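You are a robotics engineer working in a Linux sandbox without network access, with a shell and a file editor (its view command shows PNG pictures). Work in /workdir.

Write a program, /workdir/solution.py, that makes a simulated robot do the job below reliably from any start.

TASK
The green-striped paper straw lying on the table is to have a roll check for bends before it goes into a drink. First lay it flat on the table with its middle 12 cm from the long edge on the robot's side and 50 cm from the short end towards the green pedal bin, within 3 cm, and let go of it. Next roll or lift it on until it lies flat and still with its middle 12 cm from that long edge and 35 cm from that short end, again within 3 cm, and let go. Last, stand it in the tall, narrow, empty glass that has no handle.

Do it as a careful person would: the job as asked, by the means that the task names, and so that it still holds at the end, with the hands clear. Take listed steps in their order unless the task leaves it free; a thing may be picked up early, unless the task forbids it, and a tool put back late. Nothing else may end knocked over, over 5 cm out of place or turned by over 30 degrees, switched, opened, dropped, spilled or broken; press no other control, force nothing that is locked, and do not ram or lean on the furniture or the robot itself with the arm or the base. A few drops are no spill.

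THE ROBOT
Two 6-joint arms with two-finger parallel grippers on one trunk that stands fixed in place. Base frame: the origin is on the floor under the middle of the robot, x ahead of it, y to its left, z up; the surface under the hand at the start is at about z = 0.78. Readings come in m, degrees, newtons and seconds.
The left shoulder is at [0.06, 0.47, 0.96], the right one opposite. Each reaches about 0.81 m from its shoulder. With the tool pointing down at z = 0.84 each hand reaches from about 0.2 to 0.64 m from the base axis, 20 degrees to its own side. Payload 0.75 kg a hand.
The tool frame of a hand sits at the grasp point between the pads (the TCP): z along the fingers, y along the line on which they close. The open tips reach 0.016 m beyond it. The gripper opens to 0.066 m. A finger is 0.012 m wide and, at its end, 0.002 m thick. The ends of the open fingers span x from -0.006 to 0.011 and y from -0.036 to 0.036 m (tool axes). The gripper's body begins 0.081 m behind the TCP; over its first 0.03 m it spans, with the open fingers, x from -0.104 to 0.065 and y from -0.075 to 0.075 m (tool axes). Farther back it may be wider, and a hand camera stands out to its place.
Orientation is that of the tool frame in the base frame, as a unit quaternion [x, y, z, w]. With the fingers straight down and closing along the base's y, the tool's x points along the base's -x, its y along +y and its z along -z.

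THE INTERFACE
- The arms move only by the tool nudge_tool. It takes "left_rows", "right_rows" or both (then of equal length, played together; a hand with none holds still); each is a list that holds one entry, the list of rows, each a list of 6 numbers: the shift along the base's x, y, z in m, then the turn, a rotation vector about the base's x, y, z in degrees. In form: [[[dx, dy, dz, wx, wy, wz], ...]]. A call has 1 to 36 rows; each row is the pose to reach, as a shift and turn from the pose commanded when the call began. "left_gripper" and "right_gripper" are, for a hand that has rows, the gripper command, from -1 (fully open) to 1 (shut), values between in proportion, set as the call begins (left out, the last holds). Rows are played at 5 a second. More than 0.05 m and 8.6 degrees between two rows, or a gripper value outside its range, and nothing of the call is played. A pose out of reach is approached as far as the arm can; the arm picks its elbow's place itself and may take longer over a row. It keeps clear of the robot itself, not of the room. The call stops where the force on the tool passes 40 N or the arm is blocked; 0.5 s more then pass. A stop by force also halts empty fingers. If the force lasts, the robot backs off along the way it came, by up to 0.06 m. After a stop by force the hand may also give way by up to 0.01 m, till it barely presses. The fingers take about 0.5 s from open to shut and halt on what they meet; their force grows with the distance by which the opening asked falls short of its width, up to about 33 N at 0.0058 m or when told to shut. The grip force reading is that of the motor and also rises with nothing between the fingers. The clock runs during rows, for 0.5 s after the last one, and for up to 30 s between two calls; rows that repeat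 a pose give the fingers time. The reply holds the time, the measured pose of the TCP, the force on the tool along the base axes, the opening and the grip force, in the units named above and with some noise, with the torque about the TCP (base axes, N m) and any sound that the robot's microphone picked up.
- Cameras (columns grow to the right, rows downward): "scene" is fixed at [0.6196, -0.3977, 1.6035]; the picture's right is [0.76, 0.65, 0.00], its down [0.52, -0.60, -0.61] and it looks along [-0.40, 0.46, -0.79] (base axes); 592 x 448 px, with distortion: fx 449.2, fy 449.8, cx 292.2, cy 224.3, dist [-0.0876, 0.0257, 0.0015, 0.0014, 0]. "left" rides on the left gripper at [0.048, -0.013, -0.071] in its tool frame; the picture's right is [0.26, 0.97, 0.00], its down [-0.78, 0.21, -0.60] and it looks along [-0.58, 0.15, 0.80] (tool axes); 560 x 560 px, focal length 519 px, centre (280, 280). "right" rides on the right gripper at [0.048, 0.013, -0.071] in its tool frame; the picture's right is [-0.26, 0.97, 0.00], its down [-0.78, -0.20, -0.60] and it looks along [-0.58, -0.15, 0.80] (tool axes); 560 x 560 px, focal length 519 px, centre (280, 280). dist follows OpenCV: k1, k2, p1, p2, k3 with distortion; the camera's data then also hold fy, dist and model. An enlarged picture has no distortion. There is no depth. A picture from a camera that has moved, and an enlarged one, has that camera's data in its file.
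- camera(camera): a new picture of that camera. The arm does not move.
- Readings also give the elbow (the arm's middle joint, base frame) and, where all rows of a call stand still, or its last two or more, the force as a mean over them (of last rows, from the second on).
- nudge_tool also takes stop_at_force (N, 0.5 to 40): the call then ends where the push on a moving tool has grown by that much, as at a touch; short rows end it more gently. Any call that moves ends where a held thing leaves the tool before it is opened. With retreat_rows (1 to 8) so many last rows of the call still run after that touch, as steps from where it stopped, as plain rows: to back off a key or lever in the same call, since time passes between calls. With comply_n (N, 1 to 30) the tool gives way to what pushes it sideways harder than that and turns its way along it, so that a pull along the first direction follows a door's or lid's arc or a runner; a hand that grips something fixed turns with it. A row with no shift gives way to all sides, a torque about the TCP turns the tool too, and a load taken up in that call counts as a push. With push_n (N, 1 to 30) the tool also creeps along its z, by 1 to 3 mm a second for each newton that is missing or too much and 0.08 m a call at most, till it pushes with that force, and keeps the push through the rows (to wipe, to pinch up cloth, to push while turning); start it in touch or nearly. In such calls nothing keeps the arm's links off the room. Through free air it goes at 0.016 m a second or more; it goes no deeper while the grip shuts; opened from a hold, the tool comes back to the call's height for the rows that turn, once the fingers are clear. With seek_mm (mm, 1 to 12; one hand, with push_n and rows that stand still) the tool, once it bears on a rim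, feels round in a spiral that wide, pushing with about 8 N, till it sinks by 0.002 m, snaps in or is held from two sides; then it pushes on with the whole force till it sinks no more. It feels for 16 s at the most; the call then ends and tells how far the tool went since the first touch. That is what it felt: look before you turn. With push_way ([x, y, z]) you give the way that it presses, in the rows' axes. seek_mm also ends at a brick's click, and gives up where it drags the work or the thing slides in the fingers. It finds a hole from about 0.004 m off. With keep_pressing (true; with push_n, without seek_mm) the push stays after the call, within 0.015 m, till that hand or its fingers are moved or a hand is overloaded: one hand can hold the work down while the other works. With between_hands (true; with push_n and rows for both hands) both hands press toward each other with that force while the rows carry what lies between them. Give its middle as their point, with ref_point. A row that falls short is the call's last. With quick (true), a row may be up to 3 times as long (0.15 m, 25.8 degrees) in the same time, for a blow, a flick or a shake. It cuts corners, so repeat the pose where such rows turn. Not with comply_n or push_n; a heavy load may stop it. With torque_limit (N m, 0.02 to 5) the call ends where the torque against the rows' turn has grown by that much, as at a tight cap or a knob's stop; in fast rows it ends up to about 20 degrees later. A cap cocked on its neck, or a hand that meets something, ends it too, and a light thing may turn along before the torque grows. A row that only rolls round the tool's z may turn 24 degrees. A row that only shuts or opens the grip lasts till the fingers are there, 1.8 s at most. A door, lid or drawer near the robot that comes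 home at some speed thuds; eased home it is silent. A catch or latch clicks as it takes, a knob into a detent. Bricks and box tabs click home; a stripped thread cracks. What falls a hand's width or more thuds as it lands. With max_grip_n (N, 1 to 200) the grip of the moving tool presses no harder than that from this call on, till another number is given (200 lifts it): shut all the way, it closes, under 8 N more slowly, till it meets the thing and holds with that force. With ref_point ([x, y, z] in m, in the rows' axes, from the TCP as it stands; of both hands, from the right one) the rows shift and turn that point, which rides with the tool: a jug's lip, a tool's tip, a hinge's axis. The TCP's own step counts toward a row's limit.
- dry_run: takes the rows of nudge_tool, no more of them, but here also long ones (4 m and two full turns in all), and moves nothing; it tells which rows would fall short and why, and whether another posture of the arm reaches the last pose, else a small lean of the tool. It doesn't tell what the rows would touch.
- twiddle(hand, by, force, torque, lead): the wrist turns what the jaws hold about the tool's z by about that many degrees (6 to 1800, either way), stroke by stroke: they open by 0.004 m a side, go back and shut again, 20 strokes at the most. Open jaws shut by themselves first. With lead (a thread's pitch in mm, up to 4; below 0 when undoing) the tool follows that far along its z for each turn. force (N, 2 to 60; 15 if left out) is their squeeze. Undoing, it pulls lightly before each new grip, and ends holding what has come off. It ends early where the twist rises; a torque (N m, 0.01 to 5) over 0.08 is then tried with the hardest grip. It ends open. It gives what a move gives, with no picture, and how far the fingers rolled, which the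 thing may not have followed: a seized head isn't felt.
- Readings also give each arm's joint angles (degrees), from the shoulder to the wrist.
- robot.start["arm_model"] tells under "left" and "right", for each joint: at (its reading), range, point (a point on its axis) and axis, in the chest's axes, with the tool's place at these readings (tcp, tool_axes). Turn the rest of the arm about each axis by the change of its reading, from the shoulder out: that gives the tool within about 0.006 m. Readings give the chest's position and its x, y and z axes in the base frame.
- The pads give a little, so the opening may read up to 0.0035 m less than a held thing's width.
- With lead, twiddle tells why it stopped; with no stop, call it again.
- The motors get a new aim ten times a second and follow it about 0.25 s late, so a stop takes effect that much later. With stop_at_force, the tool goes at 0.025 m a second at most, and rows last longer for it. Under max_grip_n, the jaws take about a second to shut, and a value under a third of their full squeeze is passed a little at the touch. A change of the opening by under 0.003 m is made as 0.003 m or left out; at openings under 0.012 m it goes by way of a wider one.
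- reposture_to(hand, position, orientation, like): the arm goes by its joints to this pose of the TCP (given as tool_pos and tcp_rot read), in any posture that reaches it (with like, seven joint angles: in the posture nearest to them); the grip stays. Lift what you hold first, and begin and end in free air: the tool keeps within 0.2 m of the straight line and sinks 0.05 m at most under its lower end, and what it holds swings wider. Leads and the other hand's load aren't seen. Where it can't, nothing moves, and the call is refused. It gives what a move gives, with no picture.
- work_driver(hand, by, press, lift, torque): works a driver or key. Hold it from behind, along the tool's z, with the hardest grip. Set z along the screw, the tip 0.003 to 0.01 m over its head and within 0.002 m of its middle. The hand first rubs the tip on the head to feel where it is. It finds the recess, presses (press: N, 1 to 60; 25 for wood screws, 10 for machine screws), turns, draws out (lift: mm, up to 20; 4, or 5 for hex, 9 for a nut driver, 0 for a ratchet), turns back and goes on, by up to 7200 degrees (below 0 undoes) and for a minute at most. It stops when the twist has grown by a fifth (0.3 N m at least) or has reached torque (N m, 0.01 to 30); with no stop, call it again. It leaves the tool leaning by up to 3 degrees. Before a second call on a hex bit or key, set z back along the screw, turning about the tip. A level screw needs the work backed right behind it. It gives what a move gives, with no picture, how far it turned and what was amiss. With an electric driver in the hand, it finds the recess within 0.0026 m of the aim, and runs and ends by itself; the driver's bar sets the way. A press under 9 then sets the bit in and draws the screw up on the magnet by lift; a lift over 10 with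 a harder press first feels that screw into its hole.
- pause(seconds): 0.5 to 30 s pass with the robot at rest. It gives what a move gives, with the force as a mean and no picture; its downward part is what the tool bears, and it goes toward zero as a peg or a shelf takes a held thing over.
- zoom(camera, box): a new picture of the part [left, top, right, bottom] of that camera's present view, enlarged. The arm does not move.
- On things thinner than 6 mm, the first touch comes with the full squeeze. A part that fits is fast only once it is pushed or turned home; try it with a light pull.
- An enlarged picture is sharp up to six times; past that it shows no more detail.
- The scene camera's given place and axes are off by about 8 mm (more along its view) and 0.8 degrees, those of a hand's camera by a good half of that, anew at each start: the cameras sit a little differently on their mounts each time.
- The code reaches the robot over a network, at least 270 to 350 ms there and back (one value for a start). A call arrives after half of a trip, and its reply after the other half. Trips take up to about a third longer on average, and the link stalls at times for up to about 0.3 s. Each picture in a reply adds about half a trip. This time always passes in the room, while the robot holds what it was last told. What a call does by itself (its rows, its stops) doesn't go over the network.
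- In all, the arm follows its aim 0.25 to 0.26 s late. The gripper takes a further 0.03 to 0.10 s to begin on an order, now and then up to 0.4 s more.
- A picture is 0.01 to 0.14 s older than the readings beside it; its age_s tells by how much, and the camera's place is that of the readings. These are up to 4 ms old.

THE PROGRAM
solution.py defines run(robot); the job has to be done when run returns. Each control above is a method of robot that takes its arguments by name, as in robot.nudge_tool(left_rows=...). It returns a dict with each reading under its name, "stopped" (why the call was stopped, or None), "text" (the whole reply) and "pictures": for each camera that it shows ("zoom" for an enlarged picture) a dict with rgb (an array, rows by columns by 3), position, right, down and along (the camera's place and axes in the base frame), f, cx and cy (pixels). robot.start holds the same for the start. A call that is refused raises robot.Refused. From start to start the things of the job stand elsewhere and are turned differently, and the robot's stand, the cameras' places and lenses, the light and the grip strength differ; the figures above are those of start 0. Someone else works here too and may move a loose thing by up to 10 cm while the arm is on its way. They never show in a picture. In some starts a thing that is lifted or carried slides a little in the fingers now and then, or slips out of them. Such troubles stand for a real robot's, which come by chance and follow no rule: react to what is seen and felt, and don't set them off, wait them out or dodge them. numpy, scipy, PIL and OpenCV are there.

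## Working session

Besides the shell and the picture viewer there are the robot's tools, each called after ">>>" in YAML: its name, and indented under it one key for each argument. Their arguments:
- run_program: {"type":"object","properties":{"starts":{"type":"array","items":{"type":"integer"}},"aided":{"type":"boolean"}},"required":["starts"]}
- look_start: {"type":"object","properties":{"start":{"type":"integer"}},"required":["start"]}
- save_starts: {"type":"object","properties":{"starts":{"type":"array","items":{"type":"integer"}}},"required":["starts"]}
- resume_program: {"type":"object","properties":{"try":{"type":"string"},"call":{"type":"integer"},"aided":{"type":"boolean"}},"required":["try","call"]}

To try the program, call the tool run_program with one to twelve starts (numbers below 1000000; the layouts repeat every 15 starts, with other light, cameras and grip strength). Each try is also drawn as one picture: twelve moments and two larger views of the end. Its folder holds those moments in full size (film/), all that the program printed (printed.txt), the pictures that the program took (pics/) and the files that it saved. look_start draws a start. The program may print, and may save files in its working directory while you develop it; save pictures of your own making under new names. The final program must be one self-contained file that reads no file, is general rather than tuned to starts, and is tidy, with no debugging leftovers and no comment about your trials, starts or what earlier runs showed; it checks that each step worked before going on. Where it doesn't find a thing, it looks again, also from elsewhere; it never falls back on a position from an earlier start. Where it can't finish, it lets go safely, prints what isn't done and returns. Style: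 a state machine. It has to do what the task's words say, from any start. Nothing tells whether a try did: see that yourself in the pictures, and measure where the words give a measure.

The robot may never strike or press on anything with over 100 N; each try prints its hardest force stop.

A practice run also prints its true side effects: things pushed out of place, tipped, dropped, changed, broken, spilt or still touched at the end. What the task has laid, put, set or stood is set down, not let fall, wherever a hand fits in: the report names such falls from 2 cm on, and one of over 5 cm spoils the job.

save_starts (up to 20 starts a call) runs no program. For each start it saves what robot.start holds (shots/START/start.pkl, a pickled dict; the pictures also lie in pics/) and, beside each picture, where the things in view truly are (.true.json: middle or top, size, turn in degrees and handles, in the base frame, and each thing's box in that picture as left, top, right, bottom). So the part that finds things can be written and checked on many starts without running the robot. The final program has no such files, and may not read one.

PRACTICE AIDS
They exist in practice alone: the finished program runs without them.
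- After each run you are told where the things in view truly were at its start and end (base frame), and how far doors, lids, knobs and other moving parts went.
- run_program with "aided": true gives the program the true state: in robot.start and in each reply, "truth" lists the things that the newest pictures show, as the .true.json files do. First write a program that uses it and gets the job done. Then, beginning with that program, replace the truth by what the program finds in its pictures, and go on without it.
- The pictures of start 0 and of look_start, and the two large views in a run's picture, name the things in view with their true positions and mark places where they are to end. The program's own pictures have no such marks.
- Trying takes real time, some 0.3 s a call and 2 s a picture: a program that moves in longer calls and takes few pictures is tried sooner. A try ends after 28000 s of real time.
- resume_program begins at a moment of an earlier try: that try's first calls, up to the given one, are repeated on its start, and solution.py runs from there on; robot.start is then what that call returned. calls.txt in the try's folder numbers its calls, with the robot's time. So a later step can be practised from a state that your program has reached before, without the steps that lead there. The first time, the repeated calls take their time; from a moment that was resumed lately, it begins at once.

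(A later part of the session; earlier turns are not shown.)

>>> look_start:
  start: 4

```text
t: 0.0
left_tool_pos: [0.3378, 0.1059, 1.0288]
left_tcp_rot: [0.0, 1.0, 0.005, -0.004]
left_contact_force: [0.6, 0.9, -0.3]
left_torque: [-0.02, 0.02, -0.01]
left_gripper_width: 0.066
left_grip_force: 0.1
left_joint angles: [52.6, 20.6, 0.0, 67.8, 0.1, 92.5, 52.6]
left_elbow: [0.1581, 0.342, 1.22]
right_tool_pos: [0.3037, -0.1824, 1.1089]
right_tcp_rot: [0.0, 1.0, -0.003, -0.002]
right_contact_force: [-0.3, -0.2, 0.5]
right_torque: [-0.03, -0.02, -0.03]
right_gripper_width: 0.066
right_grip_force: 0.0
right_joint angles: [49.8, 4.7, 0.0, 74.8, -0.1, 101.0, 49.7]
right_elbow: [0.1138, -0.4059, 1.254]
chest position: [-0.0, -0.0001, 0.9601]
chest axes: [[1.0, 0.0, 0.0], [0.0, 1.0, 0.0], [0.0, 0.0, 1.0]]
pictures: runs/004_start4/pics/000_scene.png, runs/004_start4/pics/000_right.png, runs/004_start4/pics/000_left.png
```

```bash
cd /workdir; python3 -c "
import json,pickle,numpy as np
from PIL import Image
for s in range(15,35):
    T={}
    for c in ['scene','left','right']:
        for t in json.load(open(f'shots/{s}/pics/000_{c}.true.json'))['things']: T.setdefault(t['name'],t)
    d=pickle.load(open(f'shots/{s}/start.pkl','rb'))
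    st=T.get('paper straw',{});g=T.get('tall glass',{});tb=T.get('table front strip',{})
    print(s,s%15,'straw',st.get('centre'),st.get('yaw'),'glass',g.get('centre') or g,'table',tb.get('top'),d['pictures']['scene']['position'],d['pictures']['scene']['f'])
ims=[Image.open(f'shots/{s}/pics/000_scene.png').resize((355,269)) for s in range(15,35)]
M=Image.new('RGB',(355*5,269*4))
for i,im in enumerate(ims): M.paste(im,(355*(i%5),269*(i//5)))
M.save(f'/tmp/m0.png')
"
```

```text
15 0 straw [0.44, 0.128, 0.783] -90.0 glass [0.35, -0.155, 0.855] table [0.325, 0.35, 0.78] [ 0.7239 -0.3167  1.625 ] 467.7
16 1 straw [0.432, 0.273, 0.783] -90.0 glass [0.36, -0.192, 0.855] table [0.375, 0.35, 0.78] [ 0.7589 -0.1649  1.7675] 496.9
17 2 straw [0.373, 0.083, 0.783] -90.0 glass {'name': 'tall glass', 'top': [0.393, -0.282, 0.794], 'size': [0.041, 0.041], 'yaw': -74.0} table [0.325, 0.25, 0.78] [0.8956 0.8442 1.5165] 445.7
18 3 straw [0.451, 0.21, 0.783] -90.0 glass [0.453, -0.167, 0.855] table [0.375, 0.35, 0.78] [ 0.6231 -0.374   1.6523] 428.2
19 4 straw [0.298, 0.106, 0.783] -90.0 glass [0.372, -0.247, 0.855] table [0.325, 0.3, 0.78] [ 0.7405 -0.3303  1.6424] 485.2
20 5 straw [0.438, 0.217, 0.783] -90.0 glass [0.496, -0.122, 0.855] table [0.425, 0.35, 0.78] [ 0.7929 -0.3168  1.6456] 471.2
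21 6 straw [0.516, 0.046, 0.783] -90.0 glass [0.417, -0.204, 0.855] table [0.425, 0.3, 0.78] [ 0.7339 -0.5045  2.0412] 540.8
22 7 straw [0.414, 0.243, 0.783] -90.0 glass {'name': 'tall glass', 'top': [0.406, -0.189, 0.794], 'size': [0.041, 0.041], 'yaw': 159.0} table [0.375, 0.35, 0.78] [ 0.5353 -0.2194  1.8054] 394.1
23 8 straw [0.405, 0.245, 0.783] -90.0 glass [0.308, -0.174, 0.855] table [0.325, 0.3, 0.78] [-0.151  -0.3119  1.7133] 551.9
24 9 straw [0.42, 0.108, 0.783] -90.0 glass [0.456, -0.153, 0.855] table [0.375, 0.3, 0.78] [ 0.764  -0.2338  1.7403] 488.5
25 10 straw [0.492, 0.026, 0.783] -90.0 glass [0.454, -0.15, 0.855] table [0.375, 0.3, 0.78] [ 0.6725 -0.4332  1.618 ] 443.9
26 11 straw [0.316, 0.257, 0.783] -90.0 glass [0.375, -0.215, 0.855] table [0.375, 0.35, 0.78] [-0.0873 -0.2698  1.7444] 490.4
27 12 straw [0.432, 0.132, 0.783] -90.0 glass [0.456, -0.248, 0.855] table [0.375, 0.3, 0.78] [ 0.676  -0.477   1.5701] 458.3
28 13 straw [0.498, 0.128, 0.783] -90.0 glass [0.5, -0.198, 0.855] table [0.425, 0.3, 0.78] [ 0.8249 -0.4341  1.5499] 486.8
29 14 straw [0.485, 0.132, 0.783] -90.0 glass {'name': 'tall glass', 'top': [0.364, -0.196, 0.794], 'size': [0.041, 0.041], 'yaw': -120.0} table [0.375, 0.3, 0.78] [ 0.4984 -0.5031  1.6103] 420.4
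30 0 straw [0.44, 0.128, 0.783] -90.0 glass [0.35, -0.155, 0.855] table [0.325, 0.35, 0.78] [ 0.7694 -0.2892  1.6188] 505.3
31 1 straw [0.432, 0.273, 0.783] -90.0 glass [0.36, -0.192, 0.855] table [0.375, 0.35, 0.78] [ 0.7437 -0.2649  1.7062] 469.0
32 2 straw [0.373, 0.083, 0.783] -90.0 glass [0.393, -0.282, 0.855] table [0.325, 0.25, 0.78] [ 0.6137 -0.3613  1.7908] 450.7
33 3 straw [0.451, 0.21, 0.783] -90.0 glass [0.453, -0.167, 0.855] table [0.375, 0.35, 0.78] [ 0.7457 -0.1221  1.7887] 450.8
34 4 straw [0.298, 0.106, 0.783] -90.0 glass [0.372, -0.247, 0.855] table [0.325, 0.3, 0.78] [ 0.8261 -0.1799  1.7075] 450.5
```

View /tmp/m0.png

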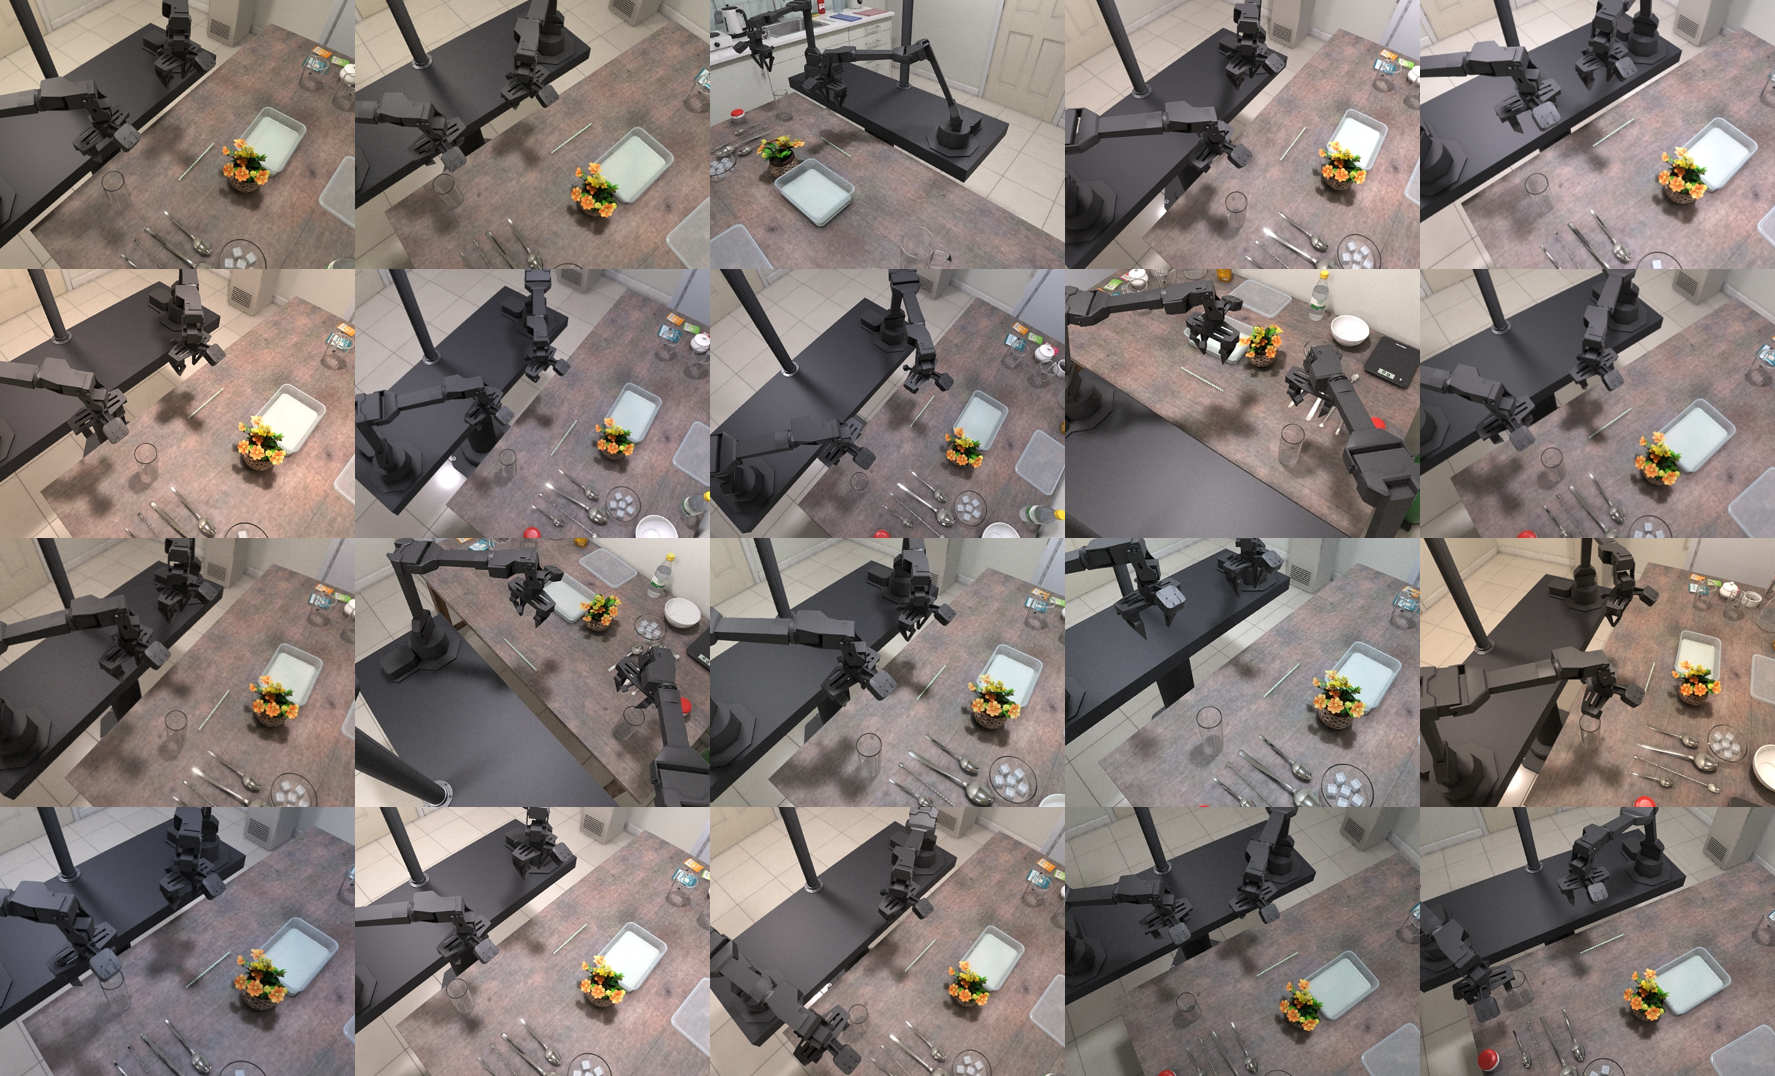

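View /workdir/runs/004_start4/pics/000_scene.png

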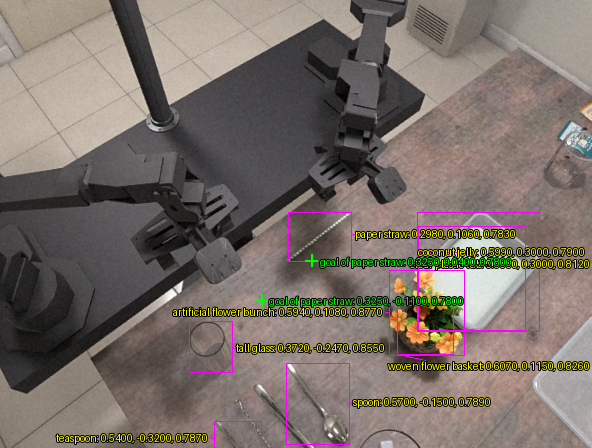

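```bash
cd /workdir; mkdir -p dev; cat > solution.py <<'EOF'
import numpy as np, pickle, time
from scipy.spatial.transform import Rotation as Rot

def frame(yaw, tilt=0.0):
    R0 = np.array([[-1,0,0],[0,1,0],[0,0,-1.]])
    return Rot.from_euler('z', yaw, degrees=True).as_matrix() @ Rot.from_euler('y', -tilt, degrees=True).as_matrix() @ R0

class A:
    def __init__(s, robot):
        s.r = robot; s.last = robot.start; s.log=[]
        s.cmd = {h: s.pose(h) for h in ('left','right')}
    def pose(s,h):
        return np.array(s.last[h+'_tool_pos']), Rot.from_quat(s.last[h+'_tcp_rot']).as_matrix()
    def go(s,h,p,R,step=0.03,ang=7,hold=0,**kw):
        p0,R0 = s.cmd[h]; d=np.array(p)-p0; w=Rot.from_matrix(R@R0.T).as_rotvec(degrees=True)
        n=int(max(1,np.ceil(np.linalg.norm(d)/step),np.ceil(np.linalg.norm(w)/ang)))
        rows=[[float(x) for x in np.r_[d,w]*k/n] for k in range(1,n+1)]
        rows+=[rows[-1]]*hold
        t=time.time()
        s.last=s.r.nudge_tool(**{h+'_rows':[rows]},**kw)
        s.cmd[h]=(np.array(p,float),R)
        pm,Rm=s.pose(h)
        print(h,'t',s.last['t'],'cmd',np.round(p,4),'err mm',np.round((pm-p)*1e3,1),'deg',np.round(Rot.from_matrix(Rm@R.T).as_rotvec(degrees=True),1),'F',s.last[h+'_contact_force'],'w',s.last[h+'_gripper_width'],s.last[h+'_grip_force'],s.last['stopped'],list(s.last.get('pictures',{})),'real %.1f'%(time.time()-t))
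        return s.last
    def cam(s,c,box=None):
        r = s.r.camera(camera=c) if box is None else s.r.zoom(camera=c,box=box)
        s.log.append(r); return r

def run(robot):
    a=A(robot)
    T={t['name']:t for t in robot.start['truth']} if isinstance(robot.start['truth'],list) else robot.start['truth']
    st=np.array(T['paper straw']['centre'])
    r=a.cam('scene',[330,220,430,320]); print({k:(v if k!='pictures' else {c:{x:(y if x!='rgb' else y.shape) for x,y in p.items()} for c,p in v.items()}) for k,v in r.items() if k!='truth'})
    R=frame(-90)
    r=a.go('left',st+[0,0.05,0.2],R); print(r['text'])
    a.cam('left')
    a.go('left',st+[0,0.05,0.1],R,left_gripper=-0.0); a.cam('left')
    a.go('left',st+[0,0.05,0.05],R); a.cam('left')
    for z in [0.03,0.025,0.02,0.016,0.012,0.008,0.004,0.0,-0.004]:
        a.go('left',st+[0,0.05,z],R,hold=1)
    a.cam('left')
    for z in [0.0,0.004,0.008]:
        a.go('left',st+[0,0.05,z],R,hold=1)
    r=a.go('left',st+[0,0.05,0.008],R,hold=6,left_gripper=1,max_grip_n=6); print(r['text'])
    a.cam('left')
    for z in [0.012,0.016,0.02,0.03,0.06]:
        a.go('left',st+[0,0.05,z],R,hold=1)
    r=a.cam('left'); print([t for t in r['truth'] if 'straw' in t['name']])
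    r=a.cam('scene'); print([t for t in r['truth'] if 'straw' in t['name']])
    r=a.go('left',st+[-0.1,0.05,0.04],R)
    r=a.go('left',st+[-0.1,0.05,-0.01],R,step=0.004,stop_at_force=5); print(r['text'])
    r=robot.nudge_tool(left_rows=[[[0]*6]*3]); print(r['text'])
    r=a.cam('scene'); print([t for t in r['truth'] if 'straw' in t['name']])
    r=robot.nudge_tool(left_rows=[[[0]*6]*3],left_gripper=0.3); print(r['text'])
    r=robot.nudge_tool(left_rows=[[[0,0,.02*k,0,0,0] for k in range(1,6)]]); print(r['text'])
    r=a.cam('scene'); print([t for t in r['truth'] if 'straw' in t['name']])
    print(robot.dry_run(left_rows=[[[0.1,-0.4,0,0,0,0]]]))
    pickle.dump(a.log,open('log.pkl','wb'))
EOF
```

```text
(no output)
```

>>> run_program:
  starts: [0]
  aided: true

```text
start 0: the program ran to its end; ended at 44 s after 37 calls; force stops 0; side effects: none; picture: runs/005_start0/film.png
truly, at the start (base frame, m): paper straw middle [0.44, 0.128, 0.783], turned -90.0 degrees; table front strip top [0.325, 0.35, 0.78], turned -90.0 degrees; tall glass middle [0.35, -0.155, 0.855], turned -70.0 degrees; artificial flower bunch middle [0.594, 0.158, 0.877], turned -90.0 degrees; woven flower basket middle [0.607, 0.165, 0.826], turned -90.0 degrees; clear plastic tub middle [0.6, 0.35, 0.812], turned -88.0 degrees; coconut jelly middle [0.599, 0.35, 0.79]; spoon middle [0.57, -0.092, 0.789], turned -4.0 degrees; teaspoon middle [0.54, -0.262, 0.787], turned 5.0 degrees; dial middle [0.54, -0.362, 0.828], turned to 0.0 degrees (shut 0.0, open 355.0)
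truly, at the end (base frame, m): paper straw middle [0.339, 0.129, 0.783], turned -90.0 degrees; tall glass middle [0.35, -0.155, 0.855], turned -70.0 degrees; artificial flower bunch middle [0.634, 0.157, 0.877], turned -88.0 degrees; woven flower basket middle [0.647, 0.165, 0.826], turned -88.0 degrees; clear plastic tub middle [0.6, 0.35, 0.812], turned -88.0 degrees; coconut jelly middle [0.599, 0.35, 0.79]; spoon middle [0.57, -0.092, 0.789], turned -4.0 degrees; teaspoon middle [0.54, -0.262, 0.787], turned 5.0 degrees; dial middle [0.54, -0.362, 0.828], turned to 0.0 degrees (shut 0.0, open 355.0)
truly, parts that move: dial turns from 0 (shut) to 355 (open) degrees: 0 at the start, 0 to 0 on the way, 0 at the end
t_joint angles: [45.6, 15.6, 0.0, 100.3, 1.2, 66.6, -45.1]
left_elbow: [0.157, 0.3709, 1.2331]
right_tool_pos: [0.2698, -0.1059, 1.0615]
right_tcp_rot: [0.0, 1.0, -0.004, -0.004]
right_contact_force: [-0.5, -1.2, -0.1]
right_torque: [-0.01, -0.07, 0.0]
right_gripper_width: 0.0659
right_grip_force: 0.0
right_joint angles: [59.9, 12.6, 0.0, 73.3, 0.2, 94.8, 59.9]
right_elbow: [0.122, -0.3628, 1.2401]
left joints allow a turn about the tool's z of: [130.0, -220.0]
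chest position: [0.0001, 0.0001, 0.9602]
chest axes: [[1.0, 0.0, 0.0], [0.0, 1.0, 0.0], [0.0, 0.0, 1.0]]
[{'name': 'paper straw', 'centre': [0.339, 0.129, 0.783], 'size': [0.197, 0.006, 0.006], 'yaw': -90.0, 'tilt': 23, 'foot_top_z': [0.779, 0.787]}]
{'stopped': None, 'text': 'left hand would fall short: row 1 (row 1: the arm is stretched; short by 0.21 m and 0.0 degrees; no clear posture reaches the last pose from here)', 'left hand would fall short': 'row 1 (row 1: the arm is stretched; short by 0.21 m and 0.0 degrees; no clear posture reaches the last pose from here)', 'truth': [{'name': 'paper straw', 'centre': [0.339, 0.129, 0.783], 'size': [0.197, 0.006, 0.006], 'yaw': -90.0, 'tilt': 23, 'foot_top_z': [0.779, 0.787]}, {'name': 'tall glass', 'centre': [0.35, -0.155, 0.855], 'size': [0.064, 0.062, 0.15], 'yaw': -70.0, 'tilt': 0, 'foot_top_z': [0.78, 0.93]}, {'name': 'artificial flower bunch', 'centre': [0.634, 0.157, 0.877], 'size': [0.133, 0.173, 0.15], 'yaw': -88.0, 'tilt': 0, 'foot_top_z': [0.802, 0.952]}, {'name': 'woven flower basket', 'centre': [0.647, 0.165, 0.826], 'size': [0.111, 0.111, 0.093], 'yaw': -88.0, 'tilt': 0, 'foot_top_z': [0.78, 0.873]}, {'name': 'clear plastic tub', 'centre': [0.6, 0.35, 0.812], 'size': [0.251, 0.178, 0.064], 'yaw': -88.0, 'tilt': 0, 'foot_top_z': [0.78, 0.844]}, {'name': 'coconut jelly', 'centre': [0.599, 0.35, 0.79], 'corners': [[0.674, 0.247, 0.797], [0.665, 0.459, 0.797], [0.526, 0.453, 0.797], [0.535, 0.241, 0.797]], 'top_z': 0.797}, {'name': 'spoon', 'centre': [0.57, -0.092, 0.789], 'size': [0.189, 0.039, 0.018], 'yaw': -4.0, 'tilt': 0, 'foot_top_z': [0.78, 0.798], 'handles': [[0.544, -0.09, 0.788]]}, {'name': 'teaspoon', 'centre': [0.54, -0.262, 0.787], 'size': [0.14, 0.029, 0.014], 'yaw': 5.0, 'tilt': 0, 'foot_top_z': [0.78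, 0.794], 'handles': [[0.521, -0.264, 0.787]]}, {'name': 'dial', 'centre': [0.54, -0.362, 0.828], 'moves': 'turns', 'axis': [0.0, 0.0, -1.0], 'pivot': [0.54, -0.362, 0.819], 'now': 0.0, 'shut_open': [0.0, 355.0]}], 'pictures': {}}
```

```bash
cd /workdir/runs/005_start0; ls . film pics | head -70; grep -v -E '^(right_|chest|left_elbow|left_torque|left_tcp)' printed.txt | cut -c1-420 | head -120; cat calls.txt | head -5
```

```text
.:
calls.txt
film
film.png
log.pkl
pics
printed.txt
solution.py

film:
00_0s.png
01_6s.png
02_12s.png
03_18s.png
04_23s.png
05_29s.png
06_34s.png
07_34s.png
08_39s.png
09_40s.png
10_44s.png
11_44s.png

pics:
000_left.json
000_left.png
000_right.json
000_right.png
000_scene.json
000_scene.png
001_zoom.json
001_zoom.png
003_left.json
003_left.png
006_left.json
006_left.png
008_left.json
008_left.png
020_left.json
020_left.png
026_left.json
026_left.png
033_left.json
033_left.png
035_scene.json
035_scene.png
040_scene.json
040_scene.png
043_scene.json
043_scene.png
{'stopped': None, 'text': '4.47 times; it has an f, cx and cy of its own', '4.47 times; it has an f, cx and cy of its own': '', 'pictures': {'zoom': {'position': array([ 0.6196, -0.3977,  1.6035]), 'right': array([0.756 , 0.6545, 0.    ]), 'down': array([ 0.5188, -0.5993, -0.6097]), 'along': array([-0.3991,  0.4609, -0.7926]), 'f': 2005.7, 'cx': -99.2, 'cy': 19.6, 'age_s': 0.107, 'rgb': (450, 592, 3)}}}
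left t 3.8 cmd [0.44  0.178 0.983] err mm [-2.1  0.7  1. ] deg [-0.2  1.4  0.3] F [-18.2, 12.5, -7.3] w 0.0659 0.1 None [] real 2.8
t: 3.8
left_tool_pos: [0.4379, 0.1787, 0.984]
left_contact_force: [-18.2, 12.5, -7.3]
left_gripper_width: 0.0659
left_grip_force: 0.1
left_joint angles: [37.2, 25.2, 0.0, 69.1, 1.0, 86.8, -52.6]
left joints allow a turn about the tool's z of: [120.0, -220.0]
left t 5.8 cmd [0.44  0.178 0.883] err mm [0.  1.8 7.8] deg [-0.6  1.   0.3] F [4.1, -3.0, 6.1] w 0.033 0.0 None [] real 1.4
left t 7.5 cmd [0.44  0.178 0.833] err mm [-0.6  2.4  8. ] deg [-0.6  1.   0.3] F [4.4, -3.0, 5.5] w 0.033 0.1 None [] real 1.1
left t 9.2 cmd [0.44  0.178 0.813] err mm [0.2 1.7 9. ] deg [-0.8  0.6  0.3] F [2.6, -2.6, 8.3] w 0.033 0.2 None [] real 1.2
left t 10.4 cmd [0.44  0.178 0.808] err mm [ 1.3  0.3 12.4] deg [-1.1  0.4  0.1] F [0.6, -1.4, 11.7] w 0.033 0.1 None [] real 1.3
left t 11.6 cmd [0.44  0.178 0.803] err mm [-0.8  0.7  7.6] deg [-0.8  1.  -0.2] F [2.3, -3.5, 7.7] w 0.033 0.0 None [] real 1.5
left t 12.8 cmd [0.44  0.178 0.799] err mm [-1.2  0.8  5.9] deg [-0.6  1.1 -0.2] F [2.9, -1.4, 6.2] w 0.033 0.1 None [] real 1.9
left t 14.0 cmd [0.44  0.178 0.795] err mm [-1.5 -0.1  5.4] deg [-0.6  1.1 -0.2] F [0.2, -0.9, 5.8] w 0.033 0.1 None [] real 1.7
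left t 15.2 cmd [0.44  0.178 0.791] err mm [-2.2  0.7  5.2] deg [-0.4  1.4 -0.2] F [-4.4, 2.6, 7.5] w 0.033 0.0 None [] real 2.0
left t 16.4 cmd [0.44  0.178 0.787] err mm [-1.7  0.6  9. ] deg [-0.5  1.1 -0. ] F [1.4, -0.3, 13.3] w 0.0323 0.1 None [] real 2.0
left t 17.6 cmd [0.44  0.178 0.783] err mm [-1.3  0.5 12.7] deg [-0.5  1.   0.3] F [-2.0, 2.6, 19.1] w 0.0317 0.1 None [] real 1.9
left t 18.9 cmd [0.44  0.178 0.779] err mm [-1.   0.4 16.6] deg [-0.6  0.9  0.3] F [-0.5, -0.5, 23.4] w 0.0314 0.1 None [] real 2.2
left t 20.6 cmd [0.44  0.178 0.783] err mm [-1.2  0.5 12.6] deg [-0.6  0.9  0.3] F [2.8, -3.3, 19.9] w 0.0314 0.1 None [] real 2.2
left t 21.8 cmd [0.44  0.178 0.787] err mm [-1.4  0.5  8.6] deg [-0.6  0.9  0.3] F [-4.0, 3.4, 13.5] w 0.0317 0.1 None [] real 2.1
left t 23.0 cmd [0.44  0.178 0.791] err mm [-1.8  0.5  4.8] deg [-0.6  1.1  0.3] F [-4.1, 2.2, 7.0] w 0.0323 0.2 None [] real 1.3
left t 27.0 cmd [0.44  0.178 0.791] err mm [0.  0.9 4.4] deg [-0.6  0.7  0.2] F [5.0, -3.5, 7.7] w 0.0051 4.7 None [] real 4.4
t: 27.0
left_tool_pos: [0.44, 0.1789, 0.7954]
left_contact_force: [5.0, -3.5, 7.7]
left_mean force: [1.06, -0.71, 6.47]
left_gripper_width: 0.0051
left_grip_force: 4.7
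left_joint angles: [37.1, 37.5, 0.0, 86.2, 1.1, 56.5, -53.5]
left joints allow a turn about the tool's z of: [120.0, -230.0]
left t 28.7 cmd [0.44  0.178 0.795] err mm [-0.1  0.9  0.4] deg [-0.6  0.7  0.2] F [2.0, -2.4, 2.2] w 0.0051 5.0 None [] real 1.7
left t 29.9 cmd [0.44  0.178 0.799] err mm [-2.8  2.8 -3.2] deg [-0.   1.5 -0. ] F [-7.5, 5.7, -0.2] w 0.0051 5.5 None [] real 2.1
left t 31.1 cmd [0.44  0.178 0.803] err mm [-3.8  3.6 -7.1] deg [ 0.2  1.8 -0. ] F [3.6, -3.1, -2.0] w 0.0051 4.9 None [] real 1.6
left t 32.3 cmd [0.44  0.178 0.813] err mm [ -7.5   5.9 -16.1] deg [ 0.9  2.8 -0. ] F [4.8, -2.7, -7.2] w 0.0051 5.2 None [] real 1.7
left t 33.5 cmd [0.44  0.178 0.843] err mm [ -8.1   6.1 -16.8] deg [ 1.   2.9 -0. ] F [-2.3, 3.6, -8.8] w 0.0051 5.0 None [] real 1.6
[{'name': 'paper straw', 'centre': [0.431, 0.133, 0.814], 'size': [0.197, 0.006, 0.006], 'yaw': -90.0, 'tilt': 4, 'foot_top_z': [0.81, 0.817]}]
[{'name': 'paper straw', 'centre': [0.431, 0.133, 0.814], 'size': [0.197, 0.006, 0.006], 'yaw': -90.0, 'tilt': 4, 'foot_top_z': [0.81, 0.818]}]
left t 36.1 cmd [0.34  0.178 0.823] err mm [-3.2  4.1 -8.9] deg [ 0.9  2.2 -0. ] F [13.1, -11.5, -5.9] w 0.0051 5.1 None [] real 2.7
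left t 38.0 cmd [0.34  0.178 0.773] err mm [-1.5  1.8 39.2] deg [-0.3  1.  -0. ] F [2.9, -3.0, -1.3] w 0.0051 5.4 stopped in row 5 (left hand): the force on the tool changed by as much as was asked; the commanded pose now lies on the row's line, as far along as the tool got [] real 2.7
t: 38.0
left_tool_pos: [0.3385, 0.1798, 0.8122]
left_contact_force: [2.9, -3.0, -1.3]
left_gripper_width: 0.0051
left_grip_force: 5.4
left_joint angles: [45.7, 24.3, 0.0, 106.7, 1.2, 49.5, -45.1]
left joints allow a turn about the tool's z of: [130.0, -220.0]
stopped in row 5 (left hand): the force on the tool changed by as much as was asked; the commanded pose now lies on the row's line, as far along as the tool got
t: 39.4
left_tool_pos: [0.3383, 0.18, 0.812]
left_contact_force: [2.6, -2.5, -0.6]
left_mean force: [2.61, -2.81, -1.09]
left_gripper_width: 0.0051
left_grip_force: 5.2
left_joint angles: [45.7, 24.3, 0.0, 106.8, 1.2, 49.5, -45.1]
left joints allow a turn about the tool's z of: [130.0, -220.0]
[{'name': 'paper straw', 'centre': [0.338, 0.129, 0.8], 'size': [0.197, 0.006, 0.006], 'yaw': -90.0, 'tilt': 2, 'foot_top_z': [0.796, 0.804]}]
t: 41.5
left_tool_pos: [0.3369, 0.1818, 0.8118]
left_contact_force: [-1.4, 0.7, -1.2]
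left_mean force: [-0.18, 0.32, -1.17]
left_gripper_width: 0.023
left_grip_force: 0.1
left_joint angles: [45.7, 24.3, 0.0, 106.8, 1.2, 50.1, -45.2]
left joints allow a turn about the tool's z of: [130.0, -220.0]
t: 43.3
left_tool_pos: [0.3368, 0.1821, 0.9023]
left_contact_force: [-2.7, 0.9, -8.3]
left_gripper_width: 0.023
left_grip_force: 0.1
left_joint angles: [45.6, 15.6, 0.0, 100.3, 1.2, 66.6, -45.1]
left joints allow a turn about the tool's z of: [130.0, -220.0]
[{'name': 'paper straw', 'centre': [0.339, 0.129, 0.783], 'size': [0.197, 0.006, 0.006], 'yaw': -90.0, 'tilt': 23, 'foot_top_z': [0.779, 0.787]}]
{'stopped': None, 'text': 'left hand would fall short: row 1 (row 1: the arm is stretched; short by 0.21 m and 0.0 degrees; no clear posture reaches the last pose from here)', 'left hand would fall short': 'row 1 (row 1: the arm is stretched; short by 0.21 m and 0.0 degrees; no clear posture reaches the last pose from here)', 'truth': [{'name': 'paper straw', 'centre': [0.339, 0.129, 0.783], 'size': [0.197, 0.006, 0.
1 0.2 s zoom
2 3.8 s nudge_tool
3 4.0 s camera
4 5.8 s nudge_tool
5 6.1 s camera
```

View /workdir/runs/005_start0/film.png

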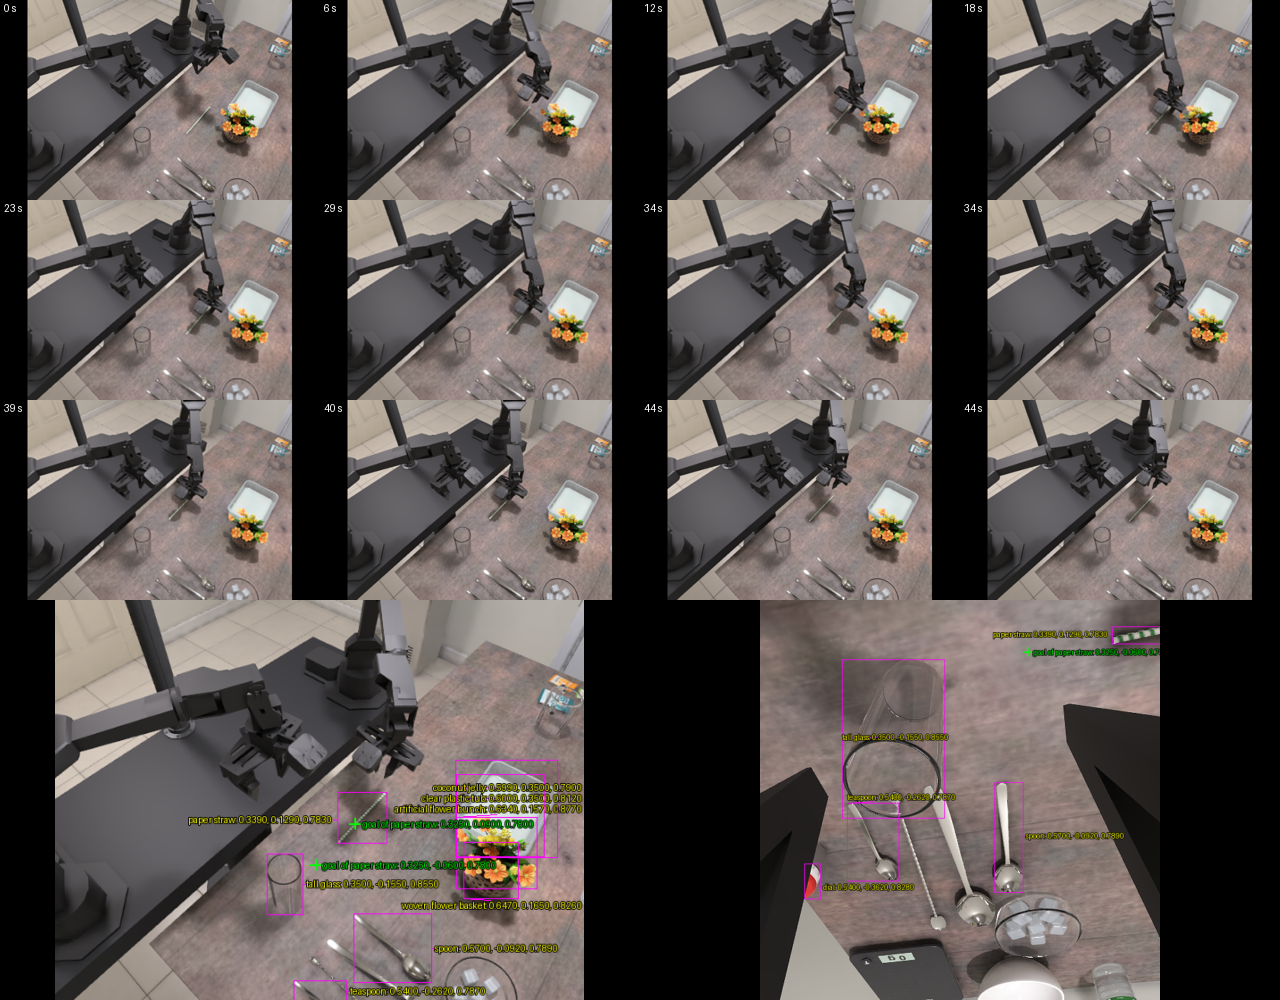

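```bash
cd /workdir/runs/005_start0; python3 -c "
from PIL import Image
import pickle
for r in pickle.load(open('log.pkl','rb')):
    print(list(r['pictures']),[t['centre'] for t in r['truth'] if 'basket' in t['name'] or 'straw' in t['name']], [k for k in r])
M=Image.new('RGB',(560*3,560*2))
for i,n in enumerate(['001_zoom','003_left','006_left','008_left','020_left','033_left']): M.paste(Image.open(f'pics/{n}.png'),(560*(i%3),560*(i//3)))
M.save('/tmp/m0.png')"
```

```text
['zoom'] [[0.44, 0.128, 0.783], [0.607, 0.165, 0.826]] ['stopped', 'text', '4.47 times; it has an f, cx and cy of its own', 'truth', 'pictures']
['left'] [[0.44, 0.128, 0.783], [0.607, 0.165, 0.826]] ['stopped', 'text', 'taken', 'truth', 'pictures']
['left'] [[0.44, 0.128, 0.783], [0.607, 0.165, 0.826]] ['stopped', 'text', 'taken', 'truth', 'pictures']
['left'] [[0.44, 0.128, 0.783], [0.607, 0.165, 0.826]] ['stopped', 'text', 'taken', 'truth', 'pictures']
['left'] [[0.44, 0.128, 0.783], [0.626, 0.166, 0.837]] ['stopped', 'text', 'taken', 'truth', 'pictures']
['left'] [[0.44, 0.128, 0.783], [0.647, 0.165, 0.826]] ['stopped', 'text', 'taken', 'truth', 'pictures']
['left'] [[0.431, 0.133, 0.814], [0.647, 0.165, 0.826]] ['stopped', 'text', 'taken', 'truth', 'pictures']
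['scene'] [[0.431, 0.133, 0.814], [0.647, 0.165, 0.826]] ['stopped', 'text', 'taken', 'truth', 'pictures']
['scene'] [[0.338, 0.129, 0.8], [0.647, 0.165, 0.826]] ['stopped', 'text', 'taken', 'truth', 'pictures']
['scene'] [[0.339, 0.129, 0.783], [0.647, 0.165, 0.826]] ['stopped', 'text', 'taken', 'truth', 'pictures']
```

View /tmp/m0.png

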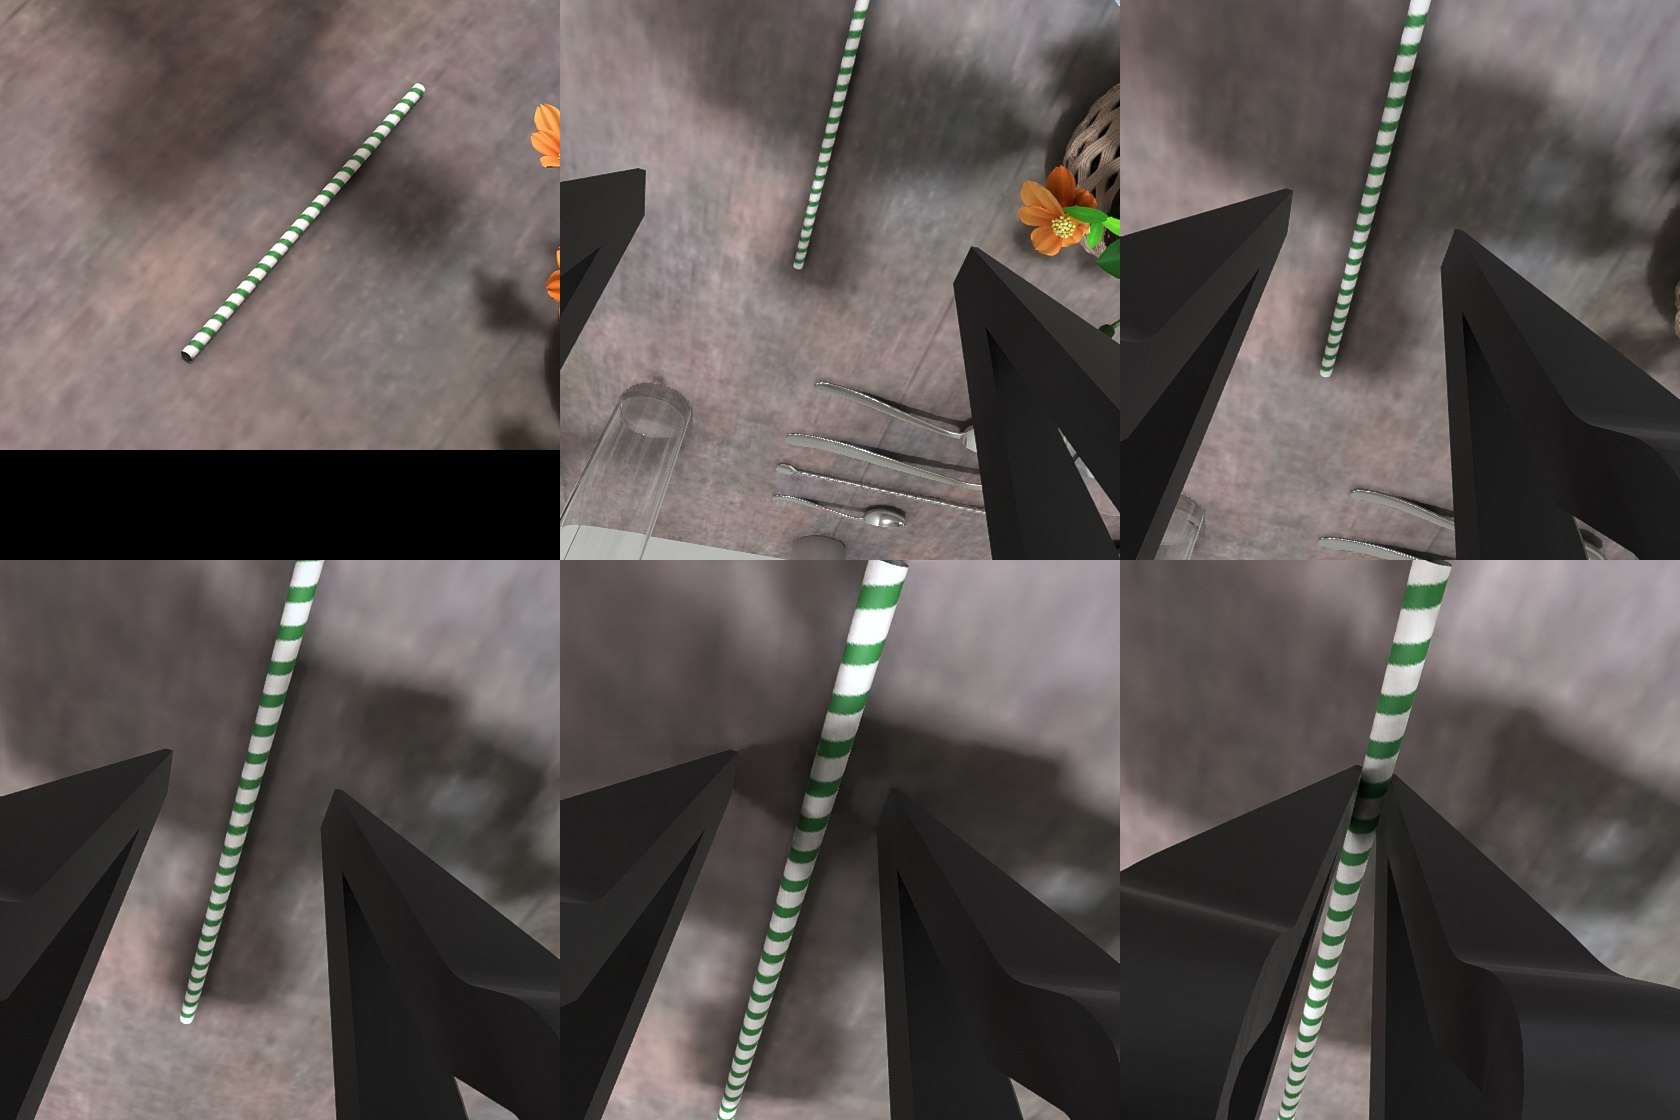

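```bash
cd /workdir; cat > dev/util.py <<'EOF'
import json, pickle, glob, os, numpy as np, cv2
from PIL import Image
def load(path):
    path=path[:-4] if path.endswith('.png') else path
    d=json.load(open(path+'.json'))
    d={k:(np.array(v) if isinstance(v,list) else v) for k,v in d.items()}
    d['rgb']=np.array(Image.open(path+'.png').convert('RGB'))
    return d
def truth(s):
    T={}
    for k in range(s%15,200,15):
        for c in ['scene','left','right']:
            f=f'/workdir/shots/{k}/pics/000_{c}.true.json'
            if os.path.exists(f):
                for t in json.load(open(f))['things']:
                    if t['name']=='tall glass' and 'centre' not in t: t=dict(t,centre=[*t['top'][:2],0.855])
                    T.setdefault(t['name'],t)
    tb=T['table front strip']['top']
    T['edge']=(tb[0]-0.12,tb[1]-0.76)
    return T
def start(s): return pickle.load(open(f'/workdir/shots/{s}/start.pkl','rb'))
def montage(ims,cols,path,size=None):
    ims=[Image.fromarray(i) if isinstance(i,np.ndarray) else i for i in ims]
    if size: ims=[i.resize(size,Image.LANCZOS) for i in ims]
    w=max(i.width for i in ims);h=max(i.height for i in ims)
    M=Image.new('RGB',(w*cols,h*((len(ims)+cols-1)//cols)))
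    for k,i in enumerate(ims): M.paste(i,(w*(k%cols),h*(k//cols)))
    M.save(path)
EOF
cat > dev/camerr.py <<'EOF'
import sys; sys.path.insert(0,'/workdir/dev')
from util import *
def proj(p,P):
    P=np.atleast_2d(P)-p['position']; z=P@p['along']; x=P@p['right']/z; y=P@p['down']/z
    if 'dist' in p:
        k1,k2,p1,p2,k3=p['dist']; r=x*x+y*y; k=1+k1*r+k2*r*r+k3*r**3
        x,y=x*k+2*p1*x*y+p2*(r+2*x*x), y*k+p1*(r+2*y*y)+2*p2*x*y
    return np.c_[p['f']*x+p['cx'],p.get('fy',p['f'])*y+p['cy']]
for s in range(35):
    d=start(s); out=[]
    for c in ['scene','left','right']:
        for t in json.load(open(f'shots/{s}/pics/000_{c}.true.json'))['things']:
            if 'box' not in t or 'centre' not in t: continue
            b=np.array(t['box'])
            if b[:2].min()<=0 or b[2:].max()>=559: continue
            C=np.array(t['centre'])
            if t['name']=='paper straw': pts=[C+[a,e,g] for a in(-.003,.003) for e in(-.0985,.0985) for g in (-.003,.003)]
            elif t['name']=='tall glass': pts=[C+[r*np.cos(a),r*np.sin(a),z] for a in np.linspace(0,6.28,30) for z,r in((-.075,.028),(.075,.032))]
            else: continue
            uv=proj(d['pictures'][c],np.array(pts)); e=(b[:2]+b[2:])/2-(uv.min(0)+uv.max(0))/2
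            out.append(f"{c[:2]} {t['name'][-5:]} {np.round(np.degrees(e/d['pictures'][c]['f']),1)}")
    print(s,' | '.join(out))
p=load('runs/005_start0/pics/003_left'); print(proj(p,[0.44,0.128-.0985,0.783]),'seen 238,268')
p=load('runs/005_start0/pics/006_left'); print(proj(p,[0.44,0.128-.0985,0.783]),'seen 205,376')
p=load('runs/005_start0/pics/008_left'); print(proj(p,[0.44,0.128-.0985,0.783]),'seen 186,462')
EOF
python3 dev/camerr.py
```

```text
0 sc straw [-0.7  0.1] | sc glass [-1.1  0.3] | ri glass [-4.5 -1.6]
1 sc straw [0.1 0.4] | sc glass [0.3 0.1] | le straw [-5.2  3. ] | ri glass [ 2.9 -1.2]
2 sc straw [-0.  -0.5] | sc glass [ 0.  -0.6] | ri glass [-3.6 -0.7]
3 sc straw [0.1 0.5] | sc glass [0.1 0.8] | le straw [-1.9  1.7] | ri glass [-2.2  1.4]
4 sc straw [-0.5 -0. ] | sc glass [-0.7  0.1] | ri glass [1.6 0.4]
5 sc straw [-0.1 -0.4] | sc glass [ 0.  -0.4] | le straw [-0.2  1.2] | ri glass [2.2 4. ]
6 sc straw [0.7 0.3] | sc glass [1.  0.5] | le straw [ 0.4 -2.1]
7 sc straw [ 0.5 -0.3] | sc glass [ 0.6 -0.1] | le straw [-0.1  0.2] | ri glass [-2.3  2. ]
8 sc straw [-0.   0.2] | sc glass [-0.1 -0.1] | le straw [-2.9 -0.6]
9 sc straw [0.3 0.6] | sc glass [0.4 0.9] | le straw [2.2 0.8] | ri glass [0.4 0.2]
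10 sc straw [-0.2  0.7] | sc glass [-0.   0.6] | le straw [5.1 2.5] | ri straw [-11.8   3.9] | ri glass [ 2.  -0.1]
11 sc straw [ 0.2 -0.2] | sc glass [ 0.  -0.4] | ri glass [3.2 1.2]
12 sc straw [-0.3 -0.6] | sc glass [ 0.5 -0.9] | le straw [-2.9 -1.1] | ri glass [0.8 1.2]
13 sc straw [ 0.9 -0.1] | sc glass [ 0.9 -0.1] | le straw [7.8 1.4] | ri glass [-0.5 -0.7]
14 sc straw [-0.   0.1] | sc glass [-0.   0.2] | le straw [-0.5  0.5]
15 sc straw [-0.1  0.3] | sc glass [0.2 0.4] | le straw [3.4 1.7]
16 sc straw [ 0.1 -0.2] | sc glass [0.2 0.5] | le straw [-6.6  2.3] | ri glass [ 1.9 -1.6]
17 sc straw [ 1.  -0.5] | sc glass [ 1.2 -0.6] | le straw [3.9 1.8]
18 sc straw [-0.2  0.3] | sc glass [-0.3  0.6] | le straw [-0.9  0.5] | ri glass [-0.1  0.3]
19 sc straw [-0.2 -0.5] | sc glass [ 0.3 -0.6] | le straw [2.6 3.1] | ri glass [2.3 0. ]
20 sc straw [-0.5  0.3] | sc glass [-0.7  0.3] | le straw [0.8 1.5] | ri glass [-1.   1.2]
21 sc straw [-0.1 -0.1] | sc glass [-0.  -0.2] | le straw [ 1.6 -1.7] | ri glass [ 2.2 -3.1]
22 sc straw [-0.6  0.2] | sc glass [-0.7  0.2] | le straw [-0.5 -0.2] | ri glass [-3.   1.7]
23 sc straw [-0.2  0.1] | sc glass [-0.4 -0.1]
24 sc straw [0.1 0.4] | sc glass [0.1 0.2] | le straw [0.2 1. ] | ri glass [-1.6  1.4]
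25 sc straw [0.4 0.6] | sc glass [0.3 0.7] | le straw [1. 1.] | ri straw [-13.9   5. ] | ri glass [0.8 1.1]
26 sc straw [-0.5  0.2] | sc glass [-0.4  0.1] | le straw [-1.1  0.9]
27 sc straw [-0.9  0.9] | sc glass [-1.   1.4] | le straw [-1.5 -0.5] | ri glass [ 0.2 -0.3]
28 sc straw [ 0.3 -0. ] | sc glass [0.3 0.1] | le straw [ 2.4 -1.4] | ri glass [ 0.4 -2.6]
29 sc straw [0.1 0.4] | sc glass [-0.1  0.4] | le straw [-1.1 -0.9]
30 sc straw [ 0.6 -0.4] | sc glass [0.4 0.2] | le straw [0.8 2.3]
31 sc straw [-0.  -0.2] | sc glass [ 0.1 -0.5] | le straw [0.4 3.3]
32 sc straw [ 1.  -0.1] | sc glass [ 1.3 -0.2] | le straw [1.8 3.1]
33 sc straw [0.8 0.5] | sc glass [0.8 0.6] | le straw [-1.8  1.3] | ri glass [-1.  1.]
34 sc straw [0.8 0.3] | sc glass [1.3 0.5] | le straw [3.4 2.9]
[[231.42464679 268.66809379]] seen 238,268
[[205.82050137 375.60085561]] seen 205,376
[[191.70631045 462.49944481]] seen 186,462
```

```bash
cd /workdir; python3 -c "import cv2,scipy;print(cv2.__version__,scipy.__version__)"; cat > dev/geo.py <<'EOF'
import numpy as np, cv2
from scipy.spatial.transform import Rotation as Rot
TABLE_Z=0.78
class View:
    def __init__(s,p):
        s.rgb=np.asarray(p['rgb']); s.pos=np.array(p['position'],float)
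        s.R=np.array([p['right'],p['down'],p['along']],float).T
        s.R=Rot.from_matrix(s.R).as_matrix()
        s.K=np.array([[p['f'],0,p['cx']],[0,p.get('fy',p['f']),p['cy']],[0,0,1.]])
        s.dist=np.array(p.get('dist',np.zeros(5)),float)
    def project(s,P):
        Q=(np.asarray(P,float)-s.pos)@s.R
        z=np.maximum(Q[...,2],1e-6); x=Q[...,0]/z; y=Q[...,1]/z
        k1,k2,p1,p2,k3=s.dist; r=np.minimum(x*x+y*y,2); k=1+k1*r+k2*r*r+k3*r**3
        return np.stack([s.K[0,0]*(x*k+2*p1*x*y+p2*(r+2*x*x))+s.K[0,2], s.K[1,1]*(y*k+p1*(r+2*y*y)+2*p2*x*y)+s.K[1,2]],-1)
    def rays(s,uv):
        n=cv2.undistortPoints(np.asarray(uv,float).reshape(-1,1,2),s.K,s.dist).reshape(-1,2)
        d=np.c_[n,np.ones(len(n))]@s.R.T
        return d/np.linalg.norm(d,axis=1,keepdims=True)
    def on_plane(s,uv,z):
        d=s.rays(uv); return s.pos+d*((z-s.pos[2])/d[:,2:])
    def top(s,x0,x1,y0,y1,res,z=TABLE_Z,img=None):
        X,Y=np.meshgrid(np.arange(x0,x1,res),np.arange(y0,y1,res),indexing='ij')
        uv=s.project(np.stack([X,Y,np.full_like(X,z)],-1)).astype(np.float32)
        h,w=s.rgb.shape[:2]
        ok=(uv[...,0]>1)&(uv[...,0]<w-2)&(uv[...,1]>1)&(uv[...,1]<h-2)
        return cv2.remap(s.rgb if img is None else img,uv[...,0],uv[...,1],cv2.INTER_LINEAR),ok
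EOF
cat > dev/t1.py <<'EOF'
import sys; sys.path.insert(0,'/workdir/dev')
from util import *; from geo import *
ims=[]
for s in [0,8,14,17,23,26,29,21]:
    d=start(s); v=View(d['pictures']['scene']); im,ok=v.top(0.1,0.75,-0.62,0.5,0.002)
    ex,ey=truth(s)['edge']
    im=im.copy()
    cv2.circle(im,(int((ey+.62)/.002),int((ex-.1)/.002)),4,(0,255,0))
    ims.append(im)
montage(ims,3,'/tmp/m0.png')
EOF
python3 dev/t1.py
```

```text
4.12.0 1.16.1
```

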